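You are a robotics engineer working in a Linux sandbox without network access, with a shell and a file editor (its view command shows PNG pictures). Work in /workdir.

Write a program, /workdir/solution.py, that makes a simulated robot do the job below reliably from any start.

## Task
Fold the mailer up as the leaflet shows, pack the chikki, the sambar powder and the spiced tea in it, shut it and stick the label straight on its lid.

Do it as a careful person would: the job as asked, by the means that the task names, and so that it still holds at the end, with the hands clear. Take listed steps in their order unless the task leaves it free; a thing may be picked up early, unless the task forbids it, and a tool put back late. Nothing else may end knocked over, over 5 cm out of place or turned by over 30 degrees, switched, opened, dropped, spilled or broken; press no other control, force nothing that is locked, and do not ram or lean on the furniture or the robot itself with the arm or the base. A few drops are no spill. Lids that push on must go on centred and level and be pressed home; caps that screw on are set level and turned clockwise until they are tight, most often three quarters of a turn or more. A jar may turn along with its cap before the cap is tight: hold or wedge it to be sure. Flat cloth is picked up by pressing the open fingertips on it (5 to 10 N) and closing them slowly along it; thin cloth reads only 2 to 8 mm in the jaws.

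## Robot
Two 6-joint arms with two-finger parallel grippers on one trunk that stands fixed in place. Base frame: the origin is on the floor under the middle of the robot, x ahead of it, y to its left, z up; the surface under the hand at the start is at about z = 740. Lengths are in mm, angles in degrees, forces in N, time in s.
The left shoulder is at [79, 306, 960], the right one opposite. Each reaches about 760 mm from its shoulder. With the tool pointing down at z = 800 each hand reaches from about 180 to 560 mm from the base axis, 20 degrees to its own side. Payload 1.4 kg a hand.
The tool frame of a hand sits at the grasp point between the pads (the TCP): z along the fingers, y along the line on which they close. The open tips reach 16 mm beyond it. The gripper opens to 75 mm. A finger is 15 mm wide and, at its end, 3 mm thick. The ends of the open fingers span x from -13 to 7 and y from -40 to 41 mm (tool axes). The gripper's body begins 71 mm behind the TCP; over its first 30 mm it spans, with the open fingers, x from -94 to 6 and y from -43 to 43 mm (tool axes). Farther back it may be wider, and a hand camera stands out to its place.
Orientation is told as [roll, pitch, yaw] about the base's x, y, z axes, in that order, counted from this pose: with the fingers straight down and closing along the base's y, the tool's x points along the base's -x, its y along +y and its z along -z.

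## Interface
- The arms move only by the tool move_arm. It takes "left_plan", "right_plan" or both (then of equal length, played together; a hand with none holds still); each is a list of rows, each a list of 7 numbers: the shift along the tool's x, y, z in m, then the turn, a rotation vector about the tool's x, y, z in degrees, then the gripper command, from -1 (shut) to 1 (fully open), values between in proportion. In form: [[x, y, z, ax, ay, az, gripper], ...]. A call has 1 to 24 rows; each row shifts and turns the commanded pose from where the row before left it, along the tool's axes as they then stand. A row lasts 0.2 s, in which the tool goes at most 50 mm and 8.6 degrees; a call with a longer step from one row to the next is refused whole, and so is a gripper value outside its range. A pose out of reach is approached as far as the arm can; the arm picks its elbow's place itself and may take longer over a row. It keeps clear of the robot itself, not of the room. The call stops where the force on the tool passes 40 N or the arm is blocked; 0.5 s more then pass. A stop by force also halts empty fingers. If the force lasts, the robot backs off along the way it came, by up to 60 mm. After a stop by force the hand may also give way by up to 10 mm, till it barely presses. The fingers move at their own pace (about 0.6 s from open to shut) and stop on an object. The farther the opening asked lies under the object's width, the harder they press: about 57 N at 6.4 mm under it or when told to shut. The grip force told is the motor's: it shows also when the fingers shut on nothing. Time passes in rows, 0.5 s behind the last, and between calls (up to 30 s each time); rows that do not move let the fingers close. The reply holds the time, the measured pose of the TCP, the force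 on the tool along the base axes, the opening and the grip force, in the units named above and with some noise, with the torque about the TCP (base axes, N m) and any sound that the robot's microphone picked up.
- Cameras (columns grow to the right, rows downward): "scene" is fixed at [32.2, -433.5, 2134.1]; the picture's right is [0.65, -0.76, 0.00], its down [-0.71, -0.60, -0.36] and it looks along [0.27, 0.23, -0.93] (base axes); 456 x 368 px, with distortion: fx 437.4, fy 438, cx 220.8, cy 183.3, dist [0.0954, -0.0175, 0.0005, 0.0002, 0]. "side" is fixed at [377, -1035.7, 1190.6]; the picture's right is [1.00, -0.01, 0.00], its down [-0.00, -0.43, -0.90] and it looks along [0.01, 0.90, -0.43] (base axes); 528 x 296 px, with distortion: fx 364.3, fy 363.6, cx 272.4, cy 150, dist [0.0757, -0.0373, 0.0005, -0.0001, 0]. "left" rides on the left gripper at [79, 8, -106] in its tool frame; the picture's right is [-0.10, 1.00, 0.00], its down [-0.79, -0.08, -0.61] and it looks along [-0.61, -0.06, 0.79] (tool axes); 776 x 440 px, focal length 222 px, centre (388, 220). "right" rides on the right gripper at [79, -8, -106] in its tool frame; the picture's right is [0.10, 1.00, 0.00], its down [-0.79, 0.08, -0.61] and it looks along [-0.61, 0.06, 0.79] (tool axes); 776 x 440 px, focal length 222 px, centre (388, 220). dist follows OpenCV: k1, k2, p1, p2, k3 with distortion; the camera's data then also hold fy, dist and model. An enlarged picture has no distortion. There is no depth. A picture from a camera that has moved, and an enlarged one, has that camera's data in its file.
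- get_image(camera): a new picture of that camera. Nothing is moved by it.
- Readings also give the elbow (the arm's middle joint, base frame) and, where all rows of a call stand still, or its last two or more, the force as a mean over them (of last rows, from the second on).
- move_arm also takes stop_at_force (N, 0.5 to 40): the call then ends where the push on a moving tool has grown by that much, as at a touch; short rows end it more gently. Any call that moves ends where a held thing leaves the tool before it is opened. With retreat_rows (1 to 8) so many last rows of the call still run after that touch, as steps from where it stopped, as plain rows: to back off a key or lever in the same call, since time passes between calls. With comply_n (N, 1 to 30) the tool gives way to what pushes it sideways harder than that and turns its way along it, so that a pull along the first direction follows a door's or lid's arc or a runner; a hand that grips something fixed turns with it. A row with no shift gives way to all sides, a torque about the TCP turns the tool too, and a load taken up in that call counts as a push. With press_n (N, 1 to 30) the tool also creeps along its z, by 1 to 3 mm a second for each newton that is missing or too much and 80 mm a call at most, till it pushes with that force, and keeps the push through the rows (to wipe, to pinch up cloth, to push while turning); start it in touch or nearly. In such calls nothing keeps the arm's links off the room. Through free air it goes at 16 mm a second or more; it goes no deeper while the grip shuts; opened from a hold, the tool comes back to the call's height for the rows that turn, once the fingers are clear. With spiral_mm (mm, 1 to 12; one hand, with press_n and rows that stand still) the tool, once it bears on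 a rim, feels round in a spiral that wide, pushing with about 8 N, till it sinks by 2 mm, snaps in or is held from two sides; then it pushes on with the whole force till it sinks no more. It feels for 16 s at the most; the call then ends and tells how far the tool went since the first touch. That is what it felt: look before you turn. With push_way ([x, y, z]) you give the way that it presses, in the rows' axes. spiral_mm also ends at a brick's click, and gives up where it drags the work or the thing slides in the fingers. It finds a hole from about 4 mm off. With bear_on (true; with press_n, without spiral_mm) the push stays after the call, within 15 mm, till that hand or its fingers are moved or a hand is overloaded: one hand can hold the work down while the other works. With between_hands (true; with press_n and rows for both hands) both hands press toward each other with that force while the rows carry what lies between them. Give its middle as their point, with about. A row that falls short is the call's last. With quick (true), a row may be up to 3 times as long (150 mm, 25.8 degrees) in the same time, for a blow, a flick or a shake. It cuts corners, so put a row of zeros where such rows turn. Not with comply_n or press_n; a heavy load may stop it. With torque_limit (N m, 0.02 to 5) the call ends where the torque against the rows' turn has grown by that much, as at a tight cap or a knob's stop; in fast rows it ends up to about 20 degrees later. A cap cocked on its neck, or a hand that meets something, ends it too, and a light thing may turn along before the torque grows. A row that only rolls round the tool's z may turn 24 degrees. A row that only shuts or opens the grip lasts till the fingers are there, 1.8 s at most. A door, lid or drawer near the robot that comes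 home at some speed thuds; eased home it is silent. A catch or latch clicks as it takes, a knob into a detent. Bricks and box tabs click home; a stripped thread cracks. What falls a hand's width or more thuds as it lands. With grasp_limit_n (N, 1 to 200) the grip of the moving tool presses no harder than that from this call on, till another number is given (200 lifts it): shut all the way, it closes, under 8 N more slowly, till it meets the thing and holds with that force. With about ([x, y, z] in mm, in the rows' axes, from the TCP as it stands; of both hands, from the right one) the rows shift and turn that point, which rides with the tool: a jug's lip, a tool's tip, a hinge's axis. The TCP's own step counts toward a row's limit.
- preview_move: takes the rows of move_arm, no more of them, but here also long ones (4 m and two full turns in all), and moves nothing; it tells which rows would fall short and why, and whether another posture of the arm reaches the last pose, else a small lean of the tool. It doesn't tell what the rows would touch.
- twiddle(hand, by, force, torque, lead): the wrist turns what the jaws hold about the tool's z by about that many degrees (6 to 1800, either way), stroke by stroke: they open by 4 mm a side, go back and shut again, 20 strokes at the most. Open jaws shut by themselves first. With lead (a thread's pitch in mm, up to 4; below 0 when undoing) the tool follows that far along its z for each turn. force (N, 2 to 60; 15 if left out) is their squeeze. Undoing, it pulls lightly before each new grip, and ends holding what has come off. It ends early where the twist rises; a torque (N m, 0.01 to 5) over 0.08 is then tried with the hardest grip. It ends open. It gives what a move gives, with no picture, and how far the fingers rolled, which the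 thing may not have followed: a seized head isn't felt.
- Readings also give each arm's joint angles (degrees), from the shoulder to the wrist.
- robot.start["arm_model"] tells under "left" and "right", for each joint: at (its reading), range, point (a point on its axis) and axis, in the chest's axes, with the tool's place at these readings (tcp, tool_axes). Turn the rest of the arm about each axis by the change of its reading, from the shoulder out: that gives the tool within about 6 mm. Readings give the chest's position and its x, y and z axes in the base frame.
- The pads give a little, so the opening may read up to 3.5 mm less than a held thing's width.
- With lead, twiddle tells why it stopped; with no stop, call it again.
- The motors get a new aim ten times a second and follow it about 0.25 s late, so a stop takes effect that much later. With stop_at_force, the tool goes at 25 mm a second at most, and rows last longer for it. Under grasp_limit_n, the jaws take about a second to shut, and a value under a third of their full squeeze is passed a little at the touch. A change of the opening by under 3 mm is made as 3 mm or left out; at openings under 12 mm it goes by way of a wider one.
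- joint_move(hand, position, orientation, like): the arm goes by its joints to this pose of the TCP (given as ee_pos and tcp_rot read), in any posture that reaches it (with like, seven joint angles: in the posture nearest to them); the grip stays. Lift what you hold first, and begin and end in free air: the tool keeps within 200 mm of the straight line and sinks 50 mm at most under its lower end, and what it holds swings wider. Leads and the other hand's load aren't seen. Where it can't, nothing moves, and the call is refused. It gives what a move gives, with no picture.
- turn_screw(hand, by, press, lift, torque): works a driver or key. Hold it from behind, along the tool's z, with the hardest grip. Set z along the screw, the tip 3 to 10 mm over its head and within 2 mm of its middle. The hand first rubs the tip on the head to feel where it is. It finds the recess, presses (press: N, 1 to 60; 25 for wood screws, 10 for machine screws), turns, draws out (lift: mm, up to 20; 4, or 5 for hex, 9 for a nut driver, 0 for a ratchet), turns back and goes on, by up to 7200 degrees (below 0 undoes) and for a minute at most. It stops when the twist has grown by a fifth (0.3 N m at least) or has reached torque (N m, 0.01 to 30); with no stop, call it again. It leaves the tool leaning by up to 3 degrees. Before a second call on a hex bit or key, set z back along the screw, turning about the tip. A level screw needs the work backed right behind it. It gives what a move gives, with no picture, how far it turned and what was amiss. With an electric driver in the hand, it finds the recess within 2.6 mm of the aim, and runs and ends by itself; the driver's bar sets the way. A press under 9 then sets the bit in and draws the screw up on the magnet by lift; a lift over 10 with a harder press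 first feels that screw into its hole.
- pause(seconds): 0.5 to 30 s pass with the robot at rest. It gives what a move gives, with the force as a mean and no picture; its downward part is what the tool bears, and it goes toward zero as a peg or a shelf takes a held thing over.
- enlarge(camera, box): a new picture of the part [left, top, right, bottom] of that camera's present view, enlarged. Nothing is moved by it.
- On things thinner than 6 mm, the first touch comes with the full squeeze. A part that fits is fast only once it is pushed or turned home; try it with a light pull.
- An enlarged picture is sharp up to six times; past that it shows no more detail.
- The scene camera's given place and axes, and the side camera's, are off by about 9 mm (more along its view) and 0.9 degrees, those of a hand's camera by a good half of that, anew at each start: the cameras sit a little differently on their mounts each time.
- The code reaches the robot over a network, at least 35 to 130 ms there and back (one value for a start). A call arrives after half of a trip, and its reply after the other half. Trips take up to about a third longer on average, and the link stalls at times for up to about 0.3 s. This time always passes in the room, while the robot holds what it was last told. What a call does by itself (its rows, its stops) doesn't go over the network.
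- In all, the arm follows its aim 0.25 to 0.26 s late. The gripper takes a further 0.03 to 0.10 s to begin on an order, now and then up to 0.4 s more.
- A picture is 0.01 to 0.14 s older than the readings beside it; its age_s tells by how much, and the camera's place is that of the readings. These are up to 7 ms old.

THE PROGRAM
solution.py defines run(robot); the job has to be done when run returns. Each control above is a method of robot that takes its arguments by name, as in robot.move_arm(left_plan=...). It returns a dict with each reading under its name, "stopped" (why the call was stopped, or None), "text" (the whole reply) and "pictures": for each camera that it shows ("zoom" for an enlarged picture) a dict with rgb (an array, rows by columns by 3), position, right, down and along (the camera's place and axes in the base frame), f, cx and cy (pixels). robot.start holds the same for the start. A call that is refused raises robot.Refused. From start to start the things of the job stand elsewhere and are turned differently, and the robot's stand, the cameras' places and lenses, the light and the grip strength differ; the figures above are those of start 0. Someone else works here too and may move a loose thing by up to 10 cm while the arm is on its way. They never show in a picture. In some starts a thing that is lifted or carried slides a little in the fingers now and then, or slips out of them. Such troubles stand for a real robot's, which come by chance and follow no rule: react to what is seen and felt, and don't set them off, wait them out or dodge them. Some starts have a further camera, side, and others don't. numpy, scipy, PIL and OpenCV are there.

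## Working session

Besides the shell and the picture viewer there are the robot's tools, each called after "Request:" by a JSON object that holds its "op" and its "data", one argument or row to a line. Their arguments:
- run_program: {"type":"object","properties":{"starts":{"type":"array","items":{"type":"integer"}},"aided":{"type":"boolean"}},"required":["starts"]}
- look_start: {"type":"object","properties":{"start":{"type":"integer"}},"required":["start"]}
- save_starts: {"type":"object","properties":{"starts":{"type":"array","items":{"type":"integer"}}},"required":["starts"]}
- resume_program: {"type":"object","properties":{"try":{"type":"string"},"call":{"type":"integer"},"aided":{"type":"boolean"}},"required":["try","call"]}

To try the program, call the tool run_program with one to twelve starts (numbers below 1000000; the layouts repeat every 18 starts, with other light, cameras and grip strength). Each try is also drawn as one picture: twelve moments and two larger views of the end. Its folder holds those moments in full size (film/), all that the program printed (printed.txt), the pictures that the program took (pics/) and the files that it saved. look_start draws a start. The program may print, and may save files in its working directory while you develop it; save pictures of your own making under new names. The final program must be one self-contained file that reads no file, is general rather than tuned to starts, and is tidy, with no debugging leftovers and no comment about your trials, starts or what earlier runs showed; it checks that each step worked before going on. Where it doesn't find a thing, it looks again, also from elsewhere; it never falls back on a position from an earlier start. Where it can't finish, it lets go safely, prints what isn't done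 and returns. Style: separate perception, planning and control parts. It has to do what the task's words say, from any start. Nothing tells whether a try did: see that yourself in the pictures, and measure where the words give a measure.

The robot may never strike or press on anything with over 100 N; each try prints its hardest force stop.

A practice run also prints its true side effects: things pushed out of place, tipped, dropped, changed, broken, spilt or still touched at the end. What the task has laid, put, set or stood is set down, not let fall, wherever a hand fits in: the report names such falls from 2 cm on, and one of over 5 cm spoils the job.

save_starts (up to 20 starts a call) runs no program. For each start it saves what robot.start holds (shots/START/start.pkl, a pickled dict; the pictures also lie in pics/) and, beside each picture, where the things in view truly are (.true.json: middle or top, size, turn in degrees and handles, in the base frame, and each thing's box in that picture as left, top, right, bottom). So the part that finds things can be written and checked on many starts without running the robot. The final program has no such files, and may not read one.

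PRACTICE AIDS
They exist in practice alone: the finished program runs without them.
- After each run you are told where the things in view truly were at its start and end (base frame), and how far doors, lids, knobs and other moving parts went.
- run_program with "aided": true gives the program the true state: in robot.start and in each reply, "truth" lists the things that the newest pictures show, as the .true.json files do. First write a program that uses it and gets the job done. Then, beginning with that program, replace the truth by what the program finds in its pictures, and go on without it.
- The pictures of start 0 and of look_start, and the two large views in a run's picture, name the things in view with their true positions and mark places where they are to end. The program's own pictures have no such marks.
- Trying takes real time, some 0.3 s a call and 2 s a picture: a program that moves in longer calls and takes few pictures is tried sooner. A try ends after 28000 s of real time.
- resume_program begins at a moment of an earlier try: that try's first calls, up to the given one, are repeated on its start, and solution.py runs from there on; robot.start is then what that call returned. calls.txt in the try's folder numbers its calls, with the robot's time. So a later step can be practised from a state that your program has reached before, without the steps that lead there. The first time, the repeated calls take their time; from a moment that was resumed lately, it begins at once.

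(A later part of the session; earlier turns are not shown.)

```bash
cd /workdir && cat parts/62_walls.py parts/64_lid.py parts/70_job.py
```

```text
# ============================================================================
# Control: folding the walls
# ============================================================================

def rolled(angles, side):
    return angles["outer", side] > 82 and sum(angles[name] for name in strip(side)) > 255


def start_panel(crew, hand, name):
    """Bends a flat panel so far that a finger gets at it."""
    lever = crew.engage(Lever(hand, crew.angles, name))
    aim, wide, tight, force = lever.aim, min(lever.span + 7, 75), lever.span - 14, 19
    crew.approach(hand, lambda: aim(0, wide, wide, up=30))
    crew.go(hand, aim(0, wide, wide, up=10), gain=vec(0.7, 0.7, 0))
    crew.go(hand, aim(0, wide, wide), aim(0, wide, wide, 6, pinning=0), aim(0, wide, wide, force, pinning=0.55), step=4)
    crew.grip(hand, aim(0, lever.span, tight, force, pinning=0.6), lever.span - 8, rows=6, grasp_limit_n=14)
    span, tilts, hand.trim = hand.gap, np.linspace(0, lever.top, int(lever.top / 3) + 2)[1:], np.zeros(3)
    crew.go(hand, aim(0, span, tight, force, pinning=0.8, pull=lever.pull),
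            *[aim(tilt, span, tight, force, pull=lever.pull) for tilt in tilts])
    crew.wait(lever.hold)
    tilt, free = lever.top / 2 + 4, min(hand.gap + 10, 75)
    crew.go(hand, aim(tilt, span, tight, force, pull=lever.pull / 2), aim(tilt, span, free, 0.7 * force),
            aim(tilt, span, free, 6), aim(tilt, span, free, up=8), aim(0, span, free, up=60), step=20, grasp_limit_n=200)
    crew.scene.expect({}, 0, 5)
    crew.inspect(hand, dict.fromkeys([name] + ["base"] * (name == "back"), 0.3 * (lever.top - 7)), 7)


def fold_front(crew):
    hand, angles = crew.right, crew.angles
    holder = Press(crew.left, angles, [(x, 85, CARD) for x in (-20, -50)], ["table"] + NAMES,
                   [stance(180, lean) for lean in (-40, -30, -20)], 75)
    push = crew.engage(PushOver(hand, angles), holder)

    def at_edge(drive=0, load=0.0, out=0, up=0):
        return push.aim(angles["front"], min(push.WIDTH * sind(angles["front"]), 22), drive, load, out, up)

    def driving(angle):
        over = np.interp(angle, (50, 90), (min(push.WIDTH * sind(start), 22), 18))
        return push.aim(angle, over, np.interp(angle, (10, 30, 60, 90), (6, 4, 1, 0)))

    crew.approach(hand, lambda: at_edge(out=14, up=40))
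    start = angles["front"]
    crew.go(hand, at_edge(out=12, up=10), gain=0.8)
    crew.go(hand, at_edge(out=12), at_edge(out=12).pressing(2), step=5)
    if start < 40:
        crew.go(hand, at_edge().but(push=(0, 3, -2)), at_edge(5, 0.3), step=4)
    stops = [start] + [angle for angle in (30, 50, 70, 90, 108, 124, 136) if angle > start + 5] + [push.TOP] * 2
    for a, b in zip(stops, stops[1:]):
        crew.go(hand, *map(driving, np.linspace(a, b, 5)[1:]), gain=0.6)
    crew.wait(5)
    crew.ease_off(hand, *[push.aim(90 + (push.TOP - 90) * part, 18, 0, part) for part in np.linspace(1, 0, 5)])
    crew.go(hand, push.aim(80, 18, 0, 0), push.aim(80, 18, 0, 0, up=50))
    crew.scene.expect({("front ear", side): -12 for side in SIDES}, 8)
    crew.inspect(hand, {"front": spring_back(push.TOP)}, 6)


def fold_back(crew):
    scene, angles = crew.scene, crew.angles
    _, lift = best_of([LiftBack(hand, angles) for hand in crew.hands], crew.frame, scene.blocks())
    hand, bias = lift.hand, 0.0
    crew.engage(lift, Straddle(crew.other(hand), angles), 16)

    def lead(start, end, slant, load=1.0, gain=0.7):
        """Leads the wall to a shape, sees with the other hand's camera how far it falls short, and tells that."""
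        nonlocal bias
        aims = [lift.aim(shape, slant, 0, load) for shape in np.linspace(start, end, 5)[1:]]
        crew.go(hand, *aims)
        require(hand.gap > 1, "the wing has slipped out")
        back, lid = (placed(name, lift.shape(*end))[:3, 2] for name in ("back", "lid"))
        twist = turn_of(crew.local(hand.tcp)[:3, :3] @ aims[-1].rotation.T)[0]
        felt = end[0] + np.degrees((crew.miss(hand, aims[-1]) - lid * np.radians(twist) * 48) @ back / 62.7)
        scene.expect_lid(felt + bias, end[0] + end[1] + twist, {lift.wing: end[2]})
        if scene.look(crew.other(hand)):
            bias = angles["back"] - felt
        hand.trim += gain * back * np.radians(end[0] - angles["back"]) * 62.7
        return end[0] - angles["back"]

    scene.expect({name: angles[name] for name in ("back", "lid")}, 5)
    crew.approach(hand, lambda: lift.ready(55).moved(EZ * 10))
    crew.go(hand, lift.ready(44), gain=0.8)
    crew.go(hand, lift.ready(), gain=0.8)
    now, slant = (angles["back"], angles["lid"], lift.FOLD), lift.variant[0]
    for index, shapes in enumerate(lift.lifts):
        if index:
            crew.wait(2)
            hand.trim *= 0.3
            lead(now, (spring_back(now[0]) + 2, now[1] / 2, lift.FOLD), slant, 0.2, 0)
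            now, hand.trim = (angles["back"] - 2, angles["lid"], lift.FOLD), np.zeros(3)
            slants = np.r_[slant, np.linspace(slant, lift.variant[index], 5), lift.variant[index]]
            crew.go(hand, *[lift.aim(now, each, 14, 0) for each in slants])
        slant = lift.variant[index]
        crew.grip(hand, lift.aim(now, slant, 0, 0), rows=3)
        for shape in shapes:
            short, now = lead(now, shape, slant), shape
    for _ in range(3):
        short = lead(now, now, slant) if abs(short) > 2 else short
    crew.wait(5)
    crew.ease_off(hand, *[lift.aim(each[:3], slant, 0, each[3]) for each in np.linspace((*now, 1), (*lift.END, 0), 8)])
    crew.go(hand, *[lift.aim(lift.END, slant, 30, 0)] * 2, lift.aim(lift.END, slant, 30, 0, 50))
    scene.expect({lift.wing: 10}, 8)
    crew.inspect(hand, {"back": lift.END[0] - 6, "lid": lift.END[1]})


def fold_ear(crew, hand, name):
    side, angles = -hand.sign, crew.angles
    holder = Press(crew.other(hand), angles, [(-side * 140, y, CARD) for y in (-40, 0, 40)], ["table"] + strip(-side))
    fold = crew.engage(EarFold(hand, angles, name), holder)

    def bent(angle, gap=0, out=0):
        return fold.aim(gap, out, fold.shape(angle))

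    crew.approach(hand, lambda: fold.ready(20, 50))
    crew.go(hand, fold.ready(20, 35), gain=0.8)
    crew.go(hand, fold.ready(20), gain=0.5, step=20)
    crew.grip(hand, fold.ready(0), rows=3)
    crew.go(hand, *map(bent, np.linspace(angles[name] + 12, fold.TOP, 24)[1:]), turn=7)
    axis = placed(fold.wall, fold.shape(0))[:3, :3] @ PANELS[name].axis
    lag = turn_of(bent(fold.TOP).rotation @ crew.local(hand.tcp)[:3, :3].T) @ axis
    crew.go(hand, *[bent(fold.TOP + lag.clip(0, 15))] * 4)
    crew.wait(4)
    rest = spring_back(fold.TOP) + 2
    crew.go(hand, *map(bent, np.linspace(fold.TOP, rest, 9)[1:]), turn=7)
    crew.go(hand, *[bent(rest, 20)] * 3, bent(rest, 20, 50))
    crew.inspect(hand, {name: rest})


def side_holder(crew, hand, rolling):
    """How the other hand holds the mailer while this one works on its side wall."""
    other, side, angles = crew.other(hand), -hand.sign, crew.angles
    if rolled(angles, -side):
        return WallGrip(other, angles), 12
    if rolling:
        return EarGrip(other, angles, ("back ear", -side)), 14
    return Press(other, angles, [(-side * x, y, CARD) for x in (10, 40) for y in (-15, 15)], ["table", "base"]), 17


def raise_side(crew, hand):
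    scoop = crew.engage(Scoop(hand, crew.angles), *side_holder(crew, hand, False))

    def way(a, b):
        return [scoop.aim(scoop.shape(*each)) for each in np.linspace(a, b, 5)[1:]]

    crew.approach(hand, lambda: scoop.under(255, 40))
    crew.go(hand, scoop.under(245, 10), gain=0.8)
    crew.go(hand, scoop.under(242, 2), gain=0.6)
    deepest, held = scoop.under(218, 2), scoop.aim(scoop.shape(*scoop.WAY[0]))
    crew.go(hand, scoop.under(228, 1), deepest.but(push=-EX * scoop.side), step=6)
    crew.go(hand, *[deepest.toward(held, part) for part in (0.25, 0.5, 0.75)])
    crew.grip(hand, held, rows=3)
    for a, b in zip(scoop.WAY, scoop.WAY[1:]):
        crew.go(hand, *way(a, b), gain=0.5, step=20)
    crew.wait(3)
    crew.go(hand, *way(scoop.WAY[-1], scoop.END), step=20)
    rest = scoop.shape(*scoop.END)
    crew.go(hand, *[scoop.aim(rest, 25)] * 3, scoop.aim(rest, 25, 45))
    crew.inspect(hand, rest, 7)


def roll_side(crew, hand):
    roll = crew.engage(Roll(hand, crew.angles), *side_holder(crew, hand, True))
    crew.approach(hand, lambda: roll.ready(25))
    crew.go(hand, roll.ready(12), gain=0.8)
    for angle, lean, outer in roll.way():
        crew.go(hand, roll.aim(angle, lean, outer), gain=0.5 if angle < 200 else vec(0, 0, 0.5), step=10)
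    crew.grip(hand, roll.aim(*roll.WAY[-1]).on_point((0, 0, 16)).but(gap=0), 5)
    crew.wait(2)
    crew.withdraw(hand, 75)
    crew.inspect(hand, dict.fromkeys(strip(roll.side), 90), 4)


def seat_side(crew, hand):
    """Presses a rolled wall down, so that its tabs are home in their slots."""
    side = -hand.sign
    press = Press(hand, crew.angles, [(side * WALL_X, -15, WALL_TOP)], walls(side))
    crew.engage(press)
    crew.take_hold(press, 12)
    crew.release(hand)
    crew.inspect(hand, dict.fromkeys(strip(side), 90), 4)


# ============================================================================
# Control: closing the lid and labelling it
# ============================================================================

def wall_holder(crew, hand):
    side = -hand.sign
    return Press(hand, crew.angles, [(side * 95.5, y, WALL_TOP) for y in (0, -20, -40)], walls(side))


def load_holder(crew, hand):
    """A hand bears on the carton in the middle of the box, out of the way of the wings."""
    block = min(crew.scene.packed.values(), key=lambda each: abs(each.frame[0, 3]))
    top = apply(block.frame, EZ * block.size[2]) * (1, 0, 1)
    return Press(hand, crew.angles, [top + (-hand.sign * x, y, 0) for x in (0, 12) for y in (-15, 0)], ["base"])


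def fold_on_lid(crew, fold, holder, hold):
    """Folds a wing or the flap, or only stands the lid up."""
    hand, angles = fold.hand, crew.angles
    crew.engage(fold, holder, 15)

    def ready(gap, out=0):
        return fold.aim(angles["lid"], angles[fold.name], gap, out)

    crew.approach(hand, lambda: ready(34, 42))
    crew.go(hand, ready(34, 35), gain=0.8)
    crew.go(hand, ready(34), gain=0.5, step=20)
    crew.grip(hand, ready(0), rows=3)
    way, (lid, rest) = fold.way(), fold.end()
    for part in (way[0:3], way[2:5], way[4:7]):
        shapes = [shape for a, b in zip(part, part[1:]) for shape in np.linspace(a, b, 5)[1:]]
        crew.go(hand, *[fold.aim(*shape) for shape in shapes], gain=0.3, turn=7)
    crew.wait(hold)
    crew.go(hand, *[fold.aim(*shape) for shape in np.linspace(way[-1], (fold.leave, rest), 9)[1:]], turn=7)
    crew.wait(3)
    crew.go(hand, fold.aim(lid, rest), *[fold.aim(lid, rest, 34)] * 3, fold.aim(lid, rest, 34, 40))
    crew.inspect(hand, {fold.name: rest, "lid": lid}, 7)


def raise_lid(crew):
    _, fold = best_of([LidRaise(hand, crew.angles) for hand in crew.hands], crew.frame, crew.scene.blocks())
    fold_on_lid(crew, fold, wall_holder(crew, crew.other(fold.hand)), 0.5)


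def fold_wing(crew, hand):
    fold_on_lid(crew, LidFold(hand, crew.angles, ("wing", -hand.sign)), load_holder(crew, crew.other(hand)), 2)


def fold_flap(crew):
    fold_on_lid(crew, LidFold(crew.right, crew.angles, "flap"), wall_holder(crew, crew.left), 3)


def roll_wing(crew, hand):
    roll = crew.engage(WingRoll(hand, crew.angles), load_holder(crew, crew.other(hand)), 15)
    crew.approach(hand, lambda: roll.ready(35))
    crew.go(hand, roll.ready(), gain=0.8)
    lid, stops = crew.angles["lid"], [crew.angles[roll.wing]] + roll.way() + [roll.TOP]
    for a, b in zip(stops, stops[1:]):
        crew.go(hand, *[roll.aim(roll.shape(angle, lid)) for angle in np.linspace(a, b, 4)[1:]], gain=0.6, step=8)
    crew.wait(4)
    free = roll.aim(roll.shape(88, lid), load=0)
    crew.ease_off(hand, roll.aim(roll.shape(roll.TOP, lid)), roll.aim(roll.shape(135, lid), load=0.5),
                  roll.aim(roll.shape(120, lid), load=0, gap=60), step=15)
    crew.go(hand, free, free.moved((roll.side * 50, 0, 20)), step=15)
    crew.inspect(hand, {roll.wing: 91}, 6)


def shut_lid(crew):
    hand = crew.right
    shut = crew.engage(Shut(hand, crew.angles), wall_holder(crew, crew.left), 15)
    crew.approach(hand, lambda: shut.ready(25))
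    crew.go(hand, shut.ready(10), gain=0.8)
    for aim, _ in shut.way():
        crew.go(hand, aim, gain=0.4, step=5)
    crew.go(hand, shut.press(80, 85, 1.4), gain=0.5, step=8)
    crew.go(hand, shut.press(90, 95, 1.4), shut.press(90, 95, 3), step=4)
    crew.wait(4)
    crew.go(hand, shut.press(90, 95, 0), shut.press(90, 95, 0, 70))
    crew.release(crew.left)
    crew.scene.expect({"flap": 92}, 3, 4)
    crew.inspect(hand, {"lid": 88}, 6)


def label_presser(crew, hand, y):
    stances = [stance(90 + hand.sign * turn, -hand.sign * lean, -15) for turn in (45, 70, 90) for lean in (15, 25)]
    return Press(hand, crew.angles, [apply(LABEL_ON_LID, (0, y, 0))], ["lid", "flap"], stances)


def take_label(crew):
    """Pinches the label's free end and peels it off the feeder; gives the manoeuvre."""
    scene = crew.scene

    def source():
        return crew.local(scene.feeder @ LABEL_ON_FEEDER)

    _, stick = best_of([Stick(hand, crew.angles, source()) for hand in crew.hands], crew.frame, scene.blocks())
    hand, pin = stick.hand, label_presser(crew, crew.other(stick.hand), 28)
    crew.choose(pin)
    crew.engage(stick, other_arm=pin.sweep(crew.frame))
    crew.approach(hand, lambda: stick.grip(40, 35, 10).into(source()))
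    label, share = scene.find_label(scene.feeder @ LABEL_ON_FEEDER)
    require(share > 0.3, "the label isn't on its feeder")
    label = crew.local(label)
    crew.go(hand, stick.grip(26, 25).into(label), gain=0.8)
    crew.go(hand, stick.grip(26).into(label), gain=0.8, step=10)
    crew.go(hand, *[stick.grip(0).into(label)] * 5)
    hand.load = stick.load()
    crew.go(hand, *[stick.grip(0, 0, up).moved(EY * y).into(label) for up, y in ((10, 1), (25, 5), (45, 12), (70, 12))],
            step=5)
    return stick


def lay_label(crew, stick):
    """Lowers the label from its far end on; the other hand pins that end while the fingers slide off the near one."""
    hand, other = stick.hand, crew.other(stick.hand)
    pin = label_presser(crew, other, 28)
    crew.choose(pin, np.array([hand.balls_at(stick.lay(up).into(crew.frame)) for up in (20, 12)]))
    crew.swing(other, pin.aim().moved((-other.sign * 20, 17, 50)).but(gap=75))
    crew.look(other)
    crew.swing(hand, stick.lay(58).moved(EZ * 25), make_way=False)
    for up in (12, 6):
        crew.go(hand, stick.lay(58).moved(EZ * up), gain=0.8)
    for up in (54, 45, 32, 20):
        crew.go(hand, stick.lay(up), gain=0.5, step=4)
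    for up in (35, 10):
        crew.go(other, pin.aim().moved(EZ * up), gain=0.8)
    crew.go(other, pin.aim(), pin.aim().pressing(8), step=4)
    other.hold, hand.load = pin, None
    crew.go(hand, stick.lay(12), *[stick.lay(12, 12)] * 4)
    crew.go(hand, stick.lay(12, 12, 20), step=3)
    crew.go(hand, stick.lay(12, 12, 50), step=6)
    crew.park(hand)


def smooth_label(crew, hand):
    """Presses the label on, from its far end to its near one."""
    for y in (0, -20, -36):
        aim = label_presser(crew, hand, y)
        crew.choose(aim)
        aim = aim.aim()
        crew.go(hand, crew.here(hand), crew.here(hand).moved(EZ * 14), aim.moved(EZ * 14), step=12)
        crew.go(hand, aim, aim.pressing(8), step=4)
    crew.release(hand)


def stick_label(crew):
    stick = take_label(crew)
    lay_label(crew, stick)
    smooth_label(crew, crew.other(stick.hand))
    crew.scene.expect({}, 0)
    crew.approach(stick.hand, lambda: Aim((0, -20, WALL_TOP + 60), stance(-90), 75))
    label, share = crew.scene.find_label(crew.frame @ LABEL_ON_LID, 10, 12)
    crew.scene.label = crew.local(label) if share > 0.4 else None


# ============================================================================
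# The job, in the leaflet's order
# ============================================================================

def fold(crew, what, name, wanted, enough, action, *arguments):
    """Repeats an action, with the mailer at its place, till a crease stands at the wanted angle."""
    def act():
        keep_place(crew)
        action(crew, *arguments)

    crew.ensure(what, lambda: crew.angles[name] > wanted, act, 3, lambda: crew.angles[name] > enough)


def find_everything(crew):
    crew.ensure("finding the things", lambda: crew.scene.surveyed, lambda: survey(crew), 2)


def fold_front_and_back(crew):
    move_for(crew, foresee_walls(*crew.hands), 95)
    for hand in (crew.right, crew.left):
        fold(crew, "starting a side wall", ("inner", -hand.sign), 7, 4, start_panel, hand, ("inner", -hand.sign))
    fold(crew, "starting the front wall", "front", 8, 5, start_panel, crew.right, "front")
    fold(crew, "folding the front wall", "front", 80, 70, fold_front)
    fold(crew, "starting the back wall", "back", 9, 6, start_panel, crew.left, "back")
    fold(crew, "folding the back wall", "back", 66, 56, fold_back)


def fold_ears(crew):
    for hand in (crew.right, crew.left):
        for name in ears(-hand.sign):
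            fold(crew, "folding an ear", name, 74, 64, fold_ear, hand, name)


def fold_sides(crew):
    for hand in (crew.right, crew.left):
        side = -hand.sign

        def roll():
            fold(crew, "raising a side wall", ("outer", side), 35, 25, raise_side, hand)
            roll_side(crew, hand)

        crew.ensure("rolling a side wall", lambda: rolled(crew.angles, side), roll)
    for hand in crew.hands:
        crew.attempt("seating a side wall", lambda: seat_side(crew, hand))


def pack_cartons(crew):
    scene = crew.scene
    move_for(crew, foresee_lid(*crew.hands, crew.angles), 50)
    for name in BERTHS:
        def packed():
            block = scene.cartons.get(name)
            if block and (np.abs(crew.local(block.frame)[:2, 3]) < (85, 50)).all():
                scene.packed[name] = Block(shifted(crew.local(scene.cartons.pop(name).frame), EZ * CARD), block.size)
            return name in scene.packed

        def targets(_):
            return berths(name, scene.cartons[name].size, scene.packed.values())

        crew.ensure(f"packing the {name}", packed, lambda: move_carton(crew, name, targets, in_box=True), 8)


def close_lid(crew):
    fold(crew, "raising the lid", "lid", -10, -20, raise_lid)
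    for hand in (crew.right, crew.left):
        fold(crew, "folding a wing", ("wing", -hand.sign), 45, 25, fold_wing, hand)
        fold(crew, "folding a wing on", ("wing", -hand.sign), 85, 80, roll_wing, hand)
    fold(crew, "folding the flap", "flap", 52, 42, fold_flap)
    fold(crew, "shutting the lid", "lid", 83, 80, shut_lid)


def label_lid(crew):
    crew.ensure("sticking the label on", lambda: crew.scene.label is not None, lambda: stick_label(crew), 2)
    skew = wrap(heading(crew.scene.label[:, 0]), 180)
    if abs(skew) > 5:
        raise Unfinished(f"the label is {abs(skew):.0f} degrees askew")


STEPS = {"find the things": find_everything, "fold the front and back walls": fold_front_and_back,
         "fold the ears": fold_ears, "fold the side walls": fold_sides, "pack the cartons": pack_cartons,
         "shut the lid": close_lid, "stick the label straight on the lid": label_lid}


def run(robot):
    crew, left_to_do = Crew(robot), list(STEPS)
    try:
        while left_to_do:
            STEPS[left_to_do[0]](crew)
            left_to_do.pop(0)
    except Unfinished as what:
        print(f"Failed: {what}. Not done: {'; '.join(left_to_do)}.")
    if crew.carry is not None:
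        crew.carry.variant = (*crew.carry.variant[:4], crew.carry.source)
        crew.attempt("putting a carton back", lambda: set_down(crew, in_box=False))
    crew.stand_clear()
```

```bash
cd /workdir && cat parts/44_manoeuvres.py
```

```text
# ============================================================================
# Planning: the manoeuvres that hold the mailer
# ============================================================================

WALL_X, WALL_TOP = 94.8, 66.0


def strip(side):
    return [("outer", side), ("top", side), ("inner", side)]


def ears(side):
    return [("front ear", side), ("back ear", side)]


def walls(side):
    return ["front"] + strip(side) + ears(side)


class Press(Manoeuvre):
    """Fingertips bear on one of some spots."""

    working, leeway = 12, 40

    def __init__(self, hand, angles, spots, touched, stances=STANCES, gap=0):
        super().__init__(hand, angles)
        self.spots, self.touched, self.stances, self.gap = np.array(spots, float), touched, stances, gap

    def variants(self):
        return itertools.product(self.spots, self.stances)

    def cost(self):
        return 0.5 * (1 + self.variant[1][2, 2])

    def aim(self):
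        return touch(*self.variant, gap=self.gap)

    def stages(self):
        aim = Aim(self.variant[0] + EZ * 4, self.variant[1], self.gap, (0, 0, 14))
        return [(aim, changes) for changes in self.changes]


class Straddle(Manoeuvre):
    """Pinches the standing front wall down to its foot, where it holds the base against the lid's pull."""

    touched, working, leeway = ("table", "base", "front"), 75, 90

    def variants(self):
        return (22, 15, 30)

    def cost(self):
        return abs(self.variant - 22) / 30

    def aim(self, y, up, gap, force=0):
        rotation = stance(90 - 90 * self.side, self.side * self.variant)
        place = vec(-15 * self.side, y, CARD) + rotation[:, 2] * up / rotation[2, 2]
        return Aim(place, rotation, gap, (7, 0, 16), -EZ * force)

    def stages(self):
        return [(self.aim(-45, 40, 75), {}), (self.aim(-59, 0, 3), {})]


class EarGrip(Manoeuvre):
    """Pinches a folded ear, by which its wall can be set upright."""

    working = 100

    def __init__(self, hand, angles, name):
        super().__init__(hand, angles)
        self.name, self.wall, self.touched = name, PANELS[name].parent, [name]

    def variants(self):
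        return itertools.product(range(-30, 50, 5), SIDES)

    def cost(self):
        return abs(self.variant[0]) / 200

    def aim(self, gap, out=0, changes=()):
        """The fingers point down along the ear, slanting toward its crease."""
        (slant, flip), (side, end) = self.variant, np.sign(PANELS[self.name].crease[:2])
        way = heading((-side * sind(slant), -end * cosd(slant)))
        return pinch(self.name, (side * 133, end * 94), way, flip, {**self.angles, **dict(changes)}, gap, out)

    def stages(self):
        upright = {self.wall: 90}
        return [(self.aim(22, 30), {}), (self.aim(22), {}), (self.aim(3, 0, upright), upright)]


class WallGrip(Manoeuvre):
    """Pinches a finished side wall from above, to hold the box or to drag it."""

    working = 40

    def __init__(self, hand, angles):
        super().__init__(hand, angles)
        self.touched = walls(self.side)

    def variants(self):
        return itertools.product((15, 5, 25, -5), (-12, -25))

    def cost(self):
        return abs(self.variant[0] - 15) / 100 + abs(self.variant[1] + 12) / 200

    def aim(self, gap, out=0):
        pitch, y = self.variant
        rotation = stance(-90, 0, pitch)
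        return Aim(vec(self.side * WALL_X, y, 40) - rotation[:, 2] * out, rotation, gap)

    def stages(self):
        return [(self.aim(32, 32), {}), (self.aim(32), {})]


# ============================================================================
# Planning: the manoeuvres that fold the walls
# ============================================================================

class Lever(Manoeuvre):
    """Starts a flat panel: one fingertip pins its crease, the other squeezes its edge, and the hand tips over."""

    touched = ["table"] + NAMES
    # where along the crease, the panel's width there, how far to tip, the pull toward the crease, seconds held
    PLANS = {"inner": (0, 61.4, 40, 6, 2), "front": (-50, 62.3, 38, 7, 2), "back": (-112, 61, 45, 7, 4)}

    def __init__(self, hand, angles, name):
        super().__init__(hand, angles)
        self.name, self.panel = name, PANELS[name]
        self.along, width, self.top, self.pull, self.hold = self.PLANS.get(name) or self.PLANS[name[0]]
        self.inset, self.span = 2 if name == "back" else 3, width - 3

    def variants(self):
        return SIDES

    def aim(self, tilt, width, gap, force=0, up=0, pinning=1.0, pull=0):
        """width: between the fingertips; pinning: the share of the force that is shifted to the one on the crease."""
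        panel, flip = self.panel, self.variant
        rotation = rot(panel.axis * (tilt - 3)) @ tool_axes(-EZ, -panel.out * flip)
        pin = panel.crease + panel.axis * self.along + panel.out * self.inset + EZ * (CARD / 2 + up)
        return Aim(pin, rotation, gap, (0, flip * width / 2, 16), -EZ * force - panel.out * pull).on_point(
            (0, flip * width / 2 * pinning, 16))

    def stages(self):
        return [(self.aim(tilt, self.span, self.span), {self.name: tilt}) for tilt in (0, self.top)]


class PushOver(Manoeuvre):
    """Folds the started front wall: a finger's pad drives its edge, then the fingertip its face."""

    touched, working = ("table", "front"), 70
    WIDTH, TOP = 62.3, 146

    def variants(self):
        return itertools.product((30, 20, 40), (10, 15))

    def cost(self):
        return abs(self.variant[0] - 30) / 50 + (self.variant[1] - 10) / 25

    def aim(self, angle, over, drive=0, load=1.0, out=0, up=0):
        """over: how far the fingertip reaches past the edge; drive: the push along the panel."""
        panel, rotation = PANELS["front"], stance(0, *self.variant)
        bent, pointing = panel.bend(angle), rotation[:, 2]
        outward, normal, slant = bent[:3, :3] @ panel.out, bent[:3, 2], unit(pointing * (0, 1, 1))
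        edge = apply(bent, panel.crease + EX * 15 + panel.out * self.WIDTH - EZ * CARD / 2)
        if slant @ normal < 0:
            tip, lever = edge + pointing * over / (pointing @ slant), self.WIDTH
        else:
            tip, lever = edge - outward * over, self.WIDTH - over
        gap = np.interp(angle, (45, 100), (75, 25))
        push = normal * load * moment(max(angle, 11), 190) / lever - outward * drive
        aim = Aim(tip + panel.out * out + EZ * up, rotation, gap, (5, -np.sign(rotation[1, 1]) * gap / 2, 16), push)
        return aim.into(placed("base", self.angles))

    def stages(self):
        return [(self.aim(angle, over), {"front": angle}) for angle, over in ((14, 15), (70, 16), (self.TOP, 18))]


class LiftBack(Manoeuvre):
    """Folds the back wall by the lid, which is pinched at its wing."""

    working, FOLD = 100, 35
    # for each of three grips the back, lid and wing angles that it leads through
    LIFTS = [[(45, -10, 35), (76, -20, 35)], [(82, -21, 35), (108, -30, 35)],
             [(100, -32, 30), (122, -44, 30), (138, -51, 30), (148, -55, 30)]]
    END = (88, -29, 0)

    def __init__(self, hand, angles):
        super().__init__(hand, angles)
        self.wing = "wing", self.side
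        self.touched = [self.wing, "lid"]
        self.lifts = [lift for lift in self.LIFTS if spring_back(lift[-1][0]) > angles["back"] + 5] or self.LIFTS[-1:]

    def variants(self):
        """The fingers' slant on the wing in each lift; the wrist needs more of it as the wall comes up."""
        return itertools.product(*[(0, -10, 10), (10, 20), (32, 24, 38)][-len(self.lifts):])

    def cost(self):
        return (abs(self.variant[0]) + abs(self.variant[-1] - 32)) / 100

    def shape(self, back, lid, wing):
        return {"back": back, "lid": lid, self.wing: wing}

    def aim(self, shape, slant, gap=0, load=1.0, out=0):
        side, angles = self.side, self.shape(*shape)
        aim = pinch(self.wing, (side * 105, 170), 90 + side * (90 + slant), side, angles, gap, out)
        _, along, normal = placed("back", angles)[:3, :3].T
        across = (moment(shape[0], 190) - moment(shape[1], 174)) / 62.7 + 0.4
        return aim.but(push=load * (across * normal - 4 * along))

    def ready(self, out=0):
        """The open fingers round the wing as it lies."""
        lid, slant = placed("lid", self.angles)[:3, :3], self.variant[0]
        aim = self.aim((self.angles["back"], self.angles["lid"], self.FOLD), slant, 32, 0)
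        return aim.moved(lid @ vec(self.side * cosd(slant) * out, sind(slant) * out,
                                   (self.angles[self.wing] - self.FOLD) / 5.5))

    def stages(self):
        moments = [(lift[end], slant) for slant, lift in zip(self.variant, self.lifts) for end in (0, -1)]
        return [(self.ready(48), {})] + [(self.aim(shape, slant, 3), self.shape(*shape))
                                         for shape, slant in moments + [(self.END, self.variant[-1])]]


class EarFold(EarGrip):
    """Folds an ear in, pinched by its faces."""

    TOP = 146

    def variants(self):
        return itertools.product(range(-10, 61, 5), SIDES)

    def cost(self):
        return 0.0

    def ready(self, gap, out=0):
        """The fingers round the ear as it stands, already turned a little."""
        ahead = {self.name: self.angles[self.name] + 12}
        return self.aim(gap, out, ahead).moved(self.aim(0).place - self.aim(0, 0, ahead).place)

    def shape(self, angle):
        return {self.name: angle, self.wall: min(self.angles[self.wall], 84)}

    def stages(self):
        shapes = [self.shape(angle) for angle in np.linspace(self.angles[self.name] + 12, self.TOP, 7)[1:]]
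        return [(self.ready(20, out), {}) for out in (35, 0)] + [(self.aim(3, 0, each), each) for each in shapes]


def strip_shape(side, outer, rest, lead=0):
    """The angles of a side strip whose two further creases are bent by so much in all."""
    return dict(zip(strip(side), (outer, (rest - lead) / 2, (rest + lead) / 2)))


class Scoop(Manoeuvre):
    """Raises an outer side wall: a finger slides under the started strip, and the jaws take it up by its end."""

    WAY, END = [(12, 28), (30, 24), (60, 20), (90, 18)], (52, 16)  # the outer crease, and the two others together

    def __init__(self, hand, angles):
        super().__init__(hand, angles)
        self.touched = strip(self.side) + ["table"]

    def variants(self):
        return range(-20, 25, 5)

    def under(self, x, z):
        rotation = stance(-90, 0, self.variant)
        rotation = rot(EY * self.side * 52) @ rotation
        return Aim((self.side * x, 0, z), rotation, 30, (0, np.sign(rotation[0, 1] * self.side) * 18, 16))

    def shape(self, outer, rest):
        return strip_shape(self.side, outer, rest, 14)

    def aim(self, shape, gap=0, out=0):
        rotation = rot(EY * self.side * (90 - sum(shape.values()))) @ stance(-90, 0, self.variant)
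        return Aim(apply(placed(("inner", self.side), shape), (self.side * (217 + out), 0, CARD / 2)), rotation, gap)

    def stages(self):
        shapes = [self.shape(*each) for each in self.WAY]
        return [(self.under(x, 4), {}) for x in (245, 220)] + [(self.aim(each, 3), each) for each in shapes]


class Roll(Manoeuvre):
    """Rolls an inner wall over the ears and down into the box, between one finger within and one without."""

    working = 80
    # the inner wall's angle to the base, the hand's lean, the outer wall's angle
    WAY = [(110, 35, 70), (135, 32, 80), (160, 27, 87), (180, 22, 87), (200, 14, 87), (220, 6, 88), (240, 0, 89),
           (255, 0, 90), (270, 0, 90)]

    def __init__(self, hand, angles):
        super().__init__(hand, angles)
        self.touched = strip(self.side) + ears(self.side)

    def variants(self):
        return range(-10, 25, 5)

    def aim(self, angle, lean, outer, off=0, load=1.0):
        side, shape = self.side, strip_shape(self.side, outer, angle - outer)
        inner, rotation = placed(("inner", side), shape), rot(EY * side * lean) @ stance(-90, 0, self.variant)
        tip, finger, gap = apply(inner, (side * 214, -8, -off)), -np.sign(rotation[0, 1] * side), 60
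        if angle > 170:
            top, across = apply(placed(("outer", side), shape), (side * 161.2, -8, 0)), -finger * rotation[:, 1]
            gap = max((top - tip) @ across, (side * 99.7 - tip[0]) / across[0]) + np.interp(angle, (170, 200), (10, 0))
            gap = np.clip(gap, 0, 70)
        push = inner[:3, 2] * moment((angle - outer) / 2, 112) / 46 * (np.interp(angle, (180, 220), (1, 0)), 1, 1)
        push -= (side * np.interp(angle, (135, 180, 220), (0, 1.5, 0)), 0, np.interp(angle, (180, 240), (0, 3)))
        return Aim(tip, rotation, gap, (0, finger * (gap / 2 + np.interp(angle, (150, 210), (3.5, 0))), 16), push * load)

    def now(self):
        return sum(self.angles[name] for name in strip(self.side))

    def ready(self, off):
        lean = np.interp(self.now(), *np.array([(90, 38, 0)] + self.WAY).T[:2])
        return self.aim(self.now(), lean, self.angles["outer", self.side], off, 0)

    def way(self):
        return [each for each in self.WAY if each[0] > min(self.now(), 230)]

    def stages(self):
        return [(self.ready(0), {})] + [(self.aim(angle, lean, outer), strip_shape(self.side, outer, angle - outer))
                                        for angle, lean, outer in self.way()]


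# ============================================================================
# Planning: the manoeuvres that close the lid
# ============================================================================

class LidFold(Manoeuvre):
    """Folds a wing or the flap, pinched by its faces; the lid is swayed to where the arm has room."""

    working = 100

    def __init__(self, hand, angles, name):
        super().__init__(hand, angles)
        self.name, self.touched, side = name, [name], self.side
        if name == "flap":
            self.spots, self.ways = [(side * x, 272) for x in (0, 30, 55)], [-90 - side * a for a in range(0, 51, 10)]
            self.top, self.lids, self.leave = 118, (-40, -30, -20, -5), 14
        else:
            self.spots, self.ways = [(side * 122, 197), (side * 120, 180)], [-90 - side * a for a in range(0, 81, 10)]
            self.top, self.lids, self.leave = 110, (-25, -15, -5, 5), 17

    def variants(self):
        return itertools.product(self.spots, self.ways, SIDES, self.lids, self.lids)

    def cost(self):
        early, late = self.variant[3:]
        return (abs(early - self.angles["lid"]) + abs(late - early)) / 200

    def aim(self, lid, angle, gap=0, out=0):
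        return pinch(self.name, *self.variant[:3], {**self.angles, "lid": lid, self.name: angle}, gap, out)

    def way(self):
        """The lid's angle and the panel's, from now till the panel is bent farthest."""
        lid, angle = self.angles["lid"], self.angles[self.name]
        return [(np.interp(part, (0, 0.35, 1), (lid, *self.variant[3:])), angle + (self.top - angle) * part)
                for part in np.linspace(0, 1, 7)]

    def end(self):
        return self.leave - 14, max(spring_back(self.top), self.angles[self.name])

    def stages(self):
        way = self.way()
        moments = [(*way[0], 34, 42)] + [(*each, 3, 0) for each in way[::2]] + [(*self.end(), 34, 38)]
        return [(self.aim(*each), {"lid": each[0], self.name: each[1]}) for each in moments]


class LidRaise(LidFold):
    """Only stands the lid up, by a wing that stays as it is."""

    def __init__(self, hand, angles):
        super().__init__(hand, angles, ("wing", -hand.sign))
        self.ways = [-90 - self.side * slant for slant in range(30, 111, 10)]
        self.top, self.lids = angles[self.name], (0,)


class WingRoll(Manoeuvre):
    """Bends a wing on toward the lid's inside, between one fingertip on it and one on the lid's back."""

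    working, TOP = 60, 159

    def __init__(self, hand, angles):
        super().__init__(hand, angles)
        self.wing = "wing", self.side
        self.touched = [self.wing, "lid"]

    def variants(self):
        return itertools.product(range(10, 50, 5), (-20, -10, 0, 10, 20), SIDES)

    def way(self):
        return [angle for angle in (20, 45, 70, 90, 110, 125, 140) if angle > self.angles[self.wing] + 5] + [self.TOP]

    def shape(self, angle, lid):
        """lid: its angle at rest, from which the push on the wing sways it a little."""
        return {"lid": lid + np.interp(angle, (0, 45, 90, 125), (0, 5, 2, 0)), self.wing: angle}

    def aim(self, shape, off=0, load=1.0, gap=None):
        (slant, lean, flip), side, angle = self.variant, self.side, shape[self.wing]
        lid, wing = (placed(name, {**self.angles, **shape}) for name in ("lid", self.wing))
        pointing = (-side * cosd(slant) * cosd(lean), -sind(slant), -cosd(slant) * sind(lean))
        rotation, normal = lid[:3, :3] @ tool_axes(pointing, EZ * flip * side), lid[:3, 2]
        tip, closing = apply(wing, (side * 128, 193.7, -off)), rotation[:, 1] @ normal
        if gap is None:
            gap = min(75, (tip - lid[:3, 3]) @ normal / abs(closing) + np.interp(angle, (90, 120, 138), (75, 14, 0)))
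        push = wing[:3, 2] * 170 * np.radians(np.clip(angle, 0, 0.365 * angle + 6.7)) / 41 * load
        push -= normal * (push @ normal) * np.interp(angle, (115, 138), (0, 1))
        across = gap / 2 + np.interp(angle, (0, 40, 70, 120), (6, 3.5, 3, 0))
        return Aim(tip, rotation, gap, (np.interp(angle, (20, 60), (0, 4)), np.sign(closing) * across, 16), push)

    def ready(self, out=0):
        return self.aim({self.wing: self.angles[self.wing]}, 12, 0).moved(EX * self.side * out)

    def stages(self):
        shapes = [self.shape(angle, self.angles["lid"]) for angle in self.way()]
        return [(self.ready(), {})] + [(self.aim(each), each) for each in shapes]


class Shut(Manoeuvre):
    """Brings the lid down with one fingertip on its back, while the other keeps the flap aimed into the box."""

    touched, working = ("flap", "lid", "front"), 70
    # the lid's angle, the flap's, where the fingertip is on the flap, the hand's pitch
    WAY = [(14, 104, 43, 5), (28, 104, 43, 8), (42, 106, 43, 10), (52, 113, 43, 12), (58, 113, 42, 12),
           (64, 113, 39, 12), (71, 109, 32, 12)]

    def variants(self):
        return itertools.product((0, -15 * self.side), (0, 10 * self.side, 20 * self.side), (0, 180))

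    def clip(self, lid, flap, reach, pitch, slack=0, off=0, load=1.0):
        """slack: how far the finger at the lid's back stays off it."""
        (x, lean, camera), shape, rest = self.variant, {"back": 90, "lid": lid, "flap": flap}, self.angles["flap"]
        lid_frame, flap_frame, rotation = placed("lid", shape), placed("flap", shape), stance(camera, lean, pitch)
        normal, hinge = lid_frame[:3, 2], vec(x, 59, 64.2)
        finger = np.sign(rotation[:, 1] @ normal)
        tip, across = apply(flap_frame, (x, 236.6 + reach, -off)), finger * rotation[:, 1]
        gap = min(75, (tip - lid_frame[:3, 3]) @ normal / (across @ normal) + slack)
        on_flap = flap_frame[:3, 2] * 290 * np.clip((flap - rest) / (0.6 * rest + 11), 0, 1) / reach
        missing = np.interp(lid, (0, 12), (0, 300)) - cross(tip - hinge, on_flap)[0]
        on_lid = max(missing / cross(tip - across * gap - hinge, normal)[0], 0) * np.interp(slack, (0, 14), (1, 0))
        on = (0, finger * (gap / 2 + np.interp(flap, (70, 130), (2.5, 0))), 16)
        return Aim(tip, rotation, gap, on, load * (on_flap + normal * on_lid) * (1, 0.15, 0.8))

    def ready(self, off):
        return self.clip(self.angles["lid"], self.angles["flap"], 43, 5, 50, off, 0)

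    def way(self):
        """Aims, each with the lid's and the flap's angle, till the flap is within the front wall."""
        lid = self.angles["lid"]
        moments = [(lid + 3, max(85, self.angles["flap"]), 43, 2, 40), (max(lid, 6), 100, 43, 3, 8)]
        moments += [each for each in self.WAY if each[0] > min(lid, 45)]
        return [(self.clip(*each), {"lid": each[0], "flap": each[1]}) for each in moments]

    def press(self, lid, along, load, off=0):
        """One fingertip on the lid's back, so far from its hinge."""
        (x, lean, camera), frame = self.variant, placed("lid", {"back": 90, "lid": lid})
        rotation = stance(camera, lean, np.interp(lid, (70, 90), (15, 0)))
        return Aim(apply(frame, (x, 121.7 + along, -off)), rotation, 75, (0, np.sign(rotation[1, 1]) * 39, 16),
                   frame[:3, 2] * load * 355 / along)

    def stages(self):
        return [(self.ready(14), {})] + self.way() + [(self.press(90, 95, 0), {"lid": 90, "flap": 92})]


# ============================================================================
# Planning: the manoeuvres with the cartons and the label
# ============================================================================

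BERTHS = {"sambar powder": (-54, 10), "chikki": (57, -10), "spiced tea": (3, 0)}  # x in the box, the hand's lean
LABEL_ON_LID = pose((10, 0, WALL_TOP))


def berths(name, size, packed):
    """The poses at which a carton is let go in the box, on top of any that is in its way there.

    Beside a wall it is tipped, to give the hand room.
    """
    x, lean = BERTHS[name]
    foot = np.mgrid[-2:3, -2:3, :1].reshape(3, -1).T * size[[1, 0, 2]] / 4.5 + (x, 0, 10)
    level = CARD + 1 + max((block.size[2] for block in packed if block.distance(foot).min() < 0), default=0)
    tipped = turned(vec(x + np.sign(lean) * size[1] / 2, 0, level), EY * lean)
    return [tipped @ pose((x, 2, level), rot(EZ * yaw)) for yaw in (90, -90)]


class Carry(Manoeuvre):
    """Takes a carton by its long sides from where it lies to one of some poses."""

    touched, working = ["table", "base"] + walls(1) + walls(-1), 75

    def __init__(self, hand, angles, size, source, targets):
        super().__init__(hand, angles)
        self.size, self.source, self.targets = size, source, targets

    def variants(self):
        return itertools.product(range(-40, 41, 10), (0, -10, 10), (0, 180), (25, 13), self.targets)

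    def cost(self):
        pitch, lean, _, slack, _ = self.variant
        return abs(pitch) / 200 + abs(lean) / 25 + (25 - slack) / 40

    def grip(self, gap, up=0):
        """In the carton's frame; the fingers' lowest corner stays clear of the table."""
        pitch, lean, turn = self.variant[:3]
        rotation = rot(EX * lean) @ rot(EY * pitch) @ rot(EZ * turn) @ FINGERS_DOWN
        return Aim((0, 0, max(7 + abs(lean) / 3, self.size[2] - 20) + abs(pitch) / 20 + up), rotation, gap)

    def load(self):
        return apply(inverse(self.grip(0).tcp), np.mgrid[-3:4, -3:4:3, :1].reshape(3, -1).T * self.size / 6)

    def take(self, source, up=0):
        return self.grip(min(self.size[1] + self.variant[3], 75), up).into(source)

    def put(self, gap, up=0):
        return self.grip(gap).into(self.variant[4]).moved(EZ * up)

    def stages(self):
        return [(self.take(self.source, up), {}) for up in (0, 50)] + [
            (self.put(self.size[1] + 5, up), {}) for up in (0, 80)]


class Stick(Manoeuvre):
    """Takes the label by its free end, and lays it on the lid from its far end on."""

    touched, working = (("thing", 0), "lid", "front", "flap"), 28

    def __init__(self, hand, angles, source):
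        """The feeder is the first of the blocks."""
        super().__init__(hand, angles)
        self.source = source

    def variants(self):
        return itertools.product(range(-60, 76, 15), (15, 25, 35, 45), SIDES)

    def cost(self):
        return abs(self.variant[0]) / 300 + abs(self.variant[1] - 25) / 100

    def grip(self, gap, out=0, up=0):
        """In the label's frame."""
        slant, pitch, flip = self.variant
        spot = vec(np.interp(slant, (-45, 45), (-16, 16)), -33, up)
        return Aim(spot, rot(EX * -pitch) @ tool_axes((-sind(slant), cosd(slant), 0), EZ * flip), gap).backed(out)

    def load(self):
        """The label droops from the fingers."""
        points = [(x, y, -0.6 * (y + 33)) for x in (-30, 0, 30) for y in (-20, 10, 35)]
        return apply(inverse(self.grip(0).tcp), points)

    def lay(self, up, gap=0, out=0):
        """With the fingers so high, the label's far end meets the lid where it is to lie."""
        short = 78 - np.sqrt(78 ** 2 - up ** 2) + 0.02 * up
        return self.grip(gap, out, up).moved(EY * short).into(LABEL_ON_LID)

    def stages(self):
        return [(self.grip(26, out).into(self.source), {}) for out in (30, 0)] + [(self.lay(up, 2), {}) for up in (58, 12)]
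```

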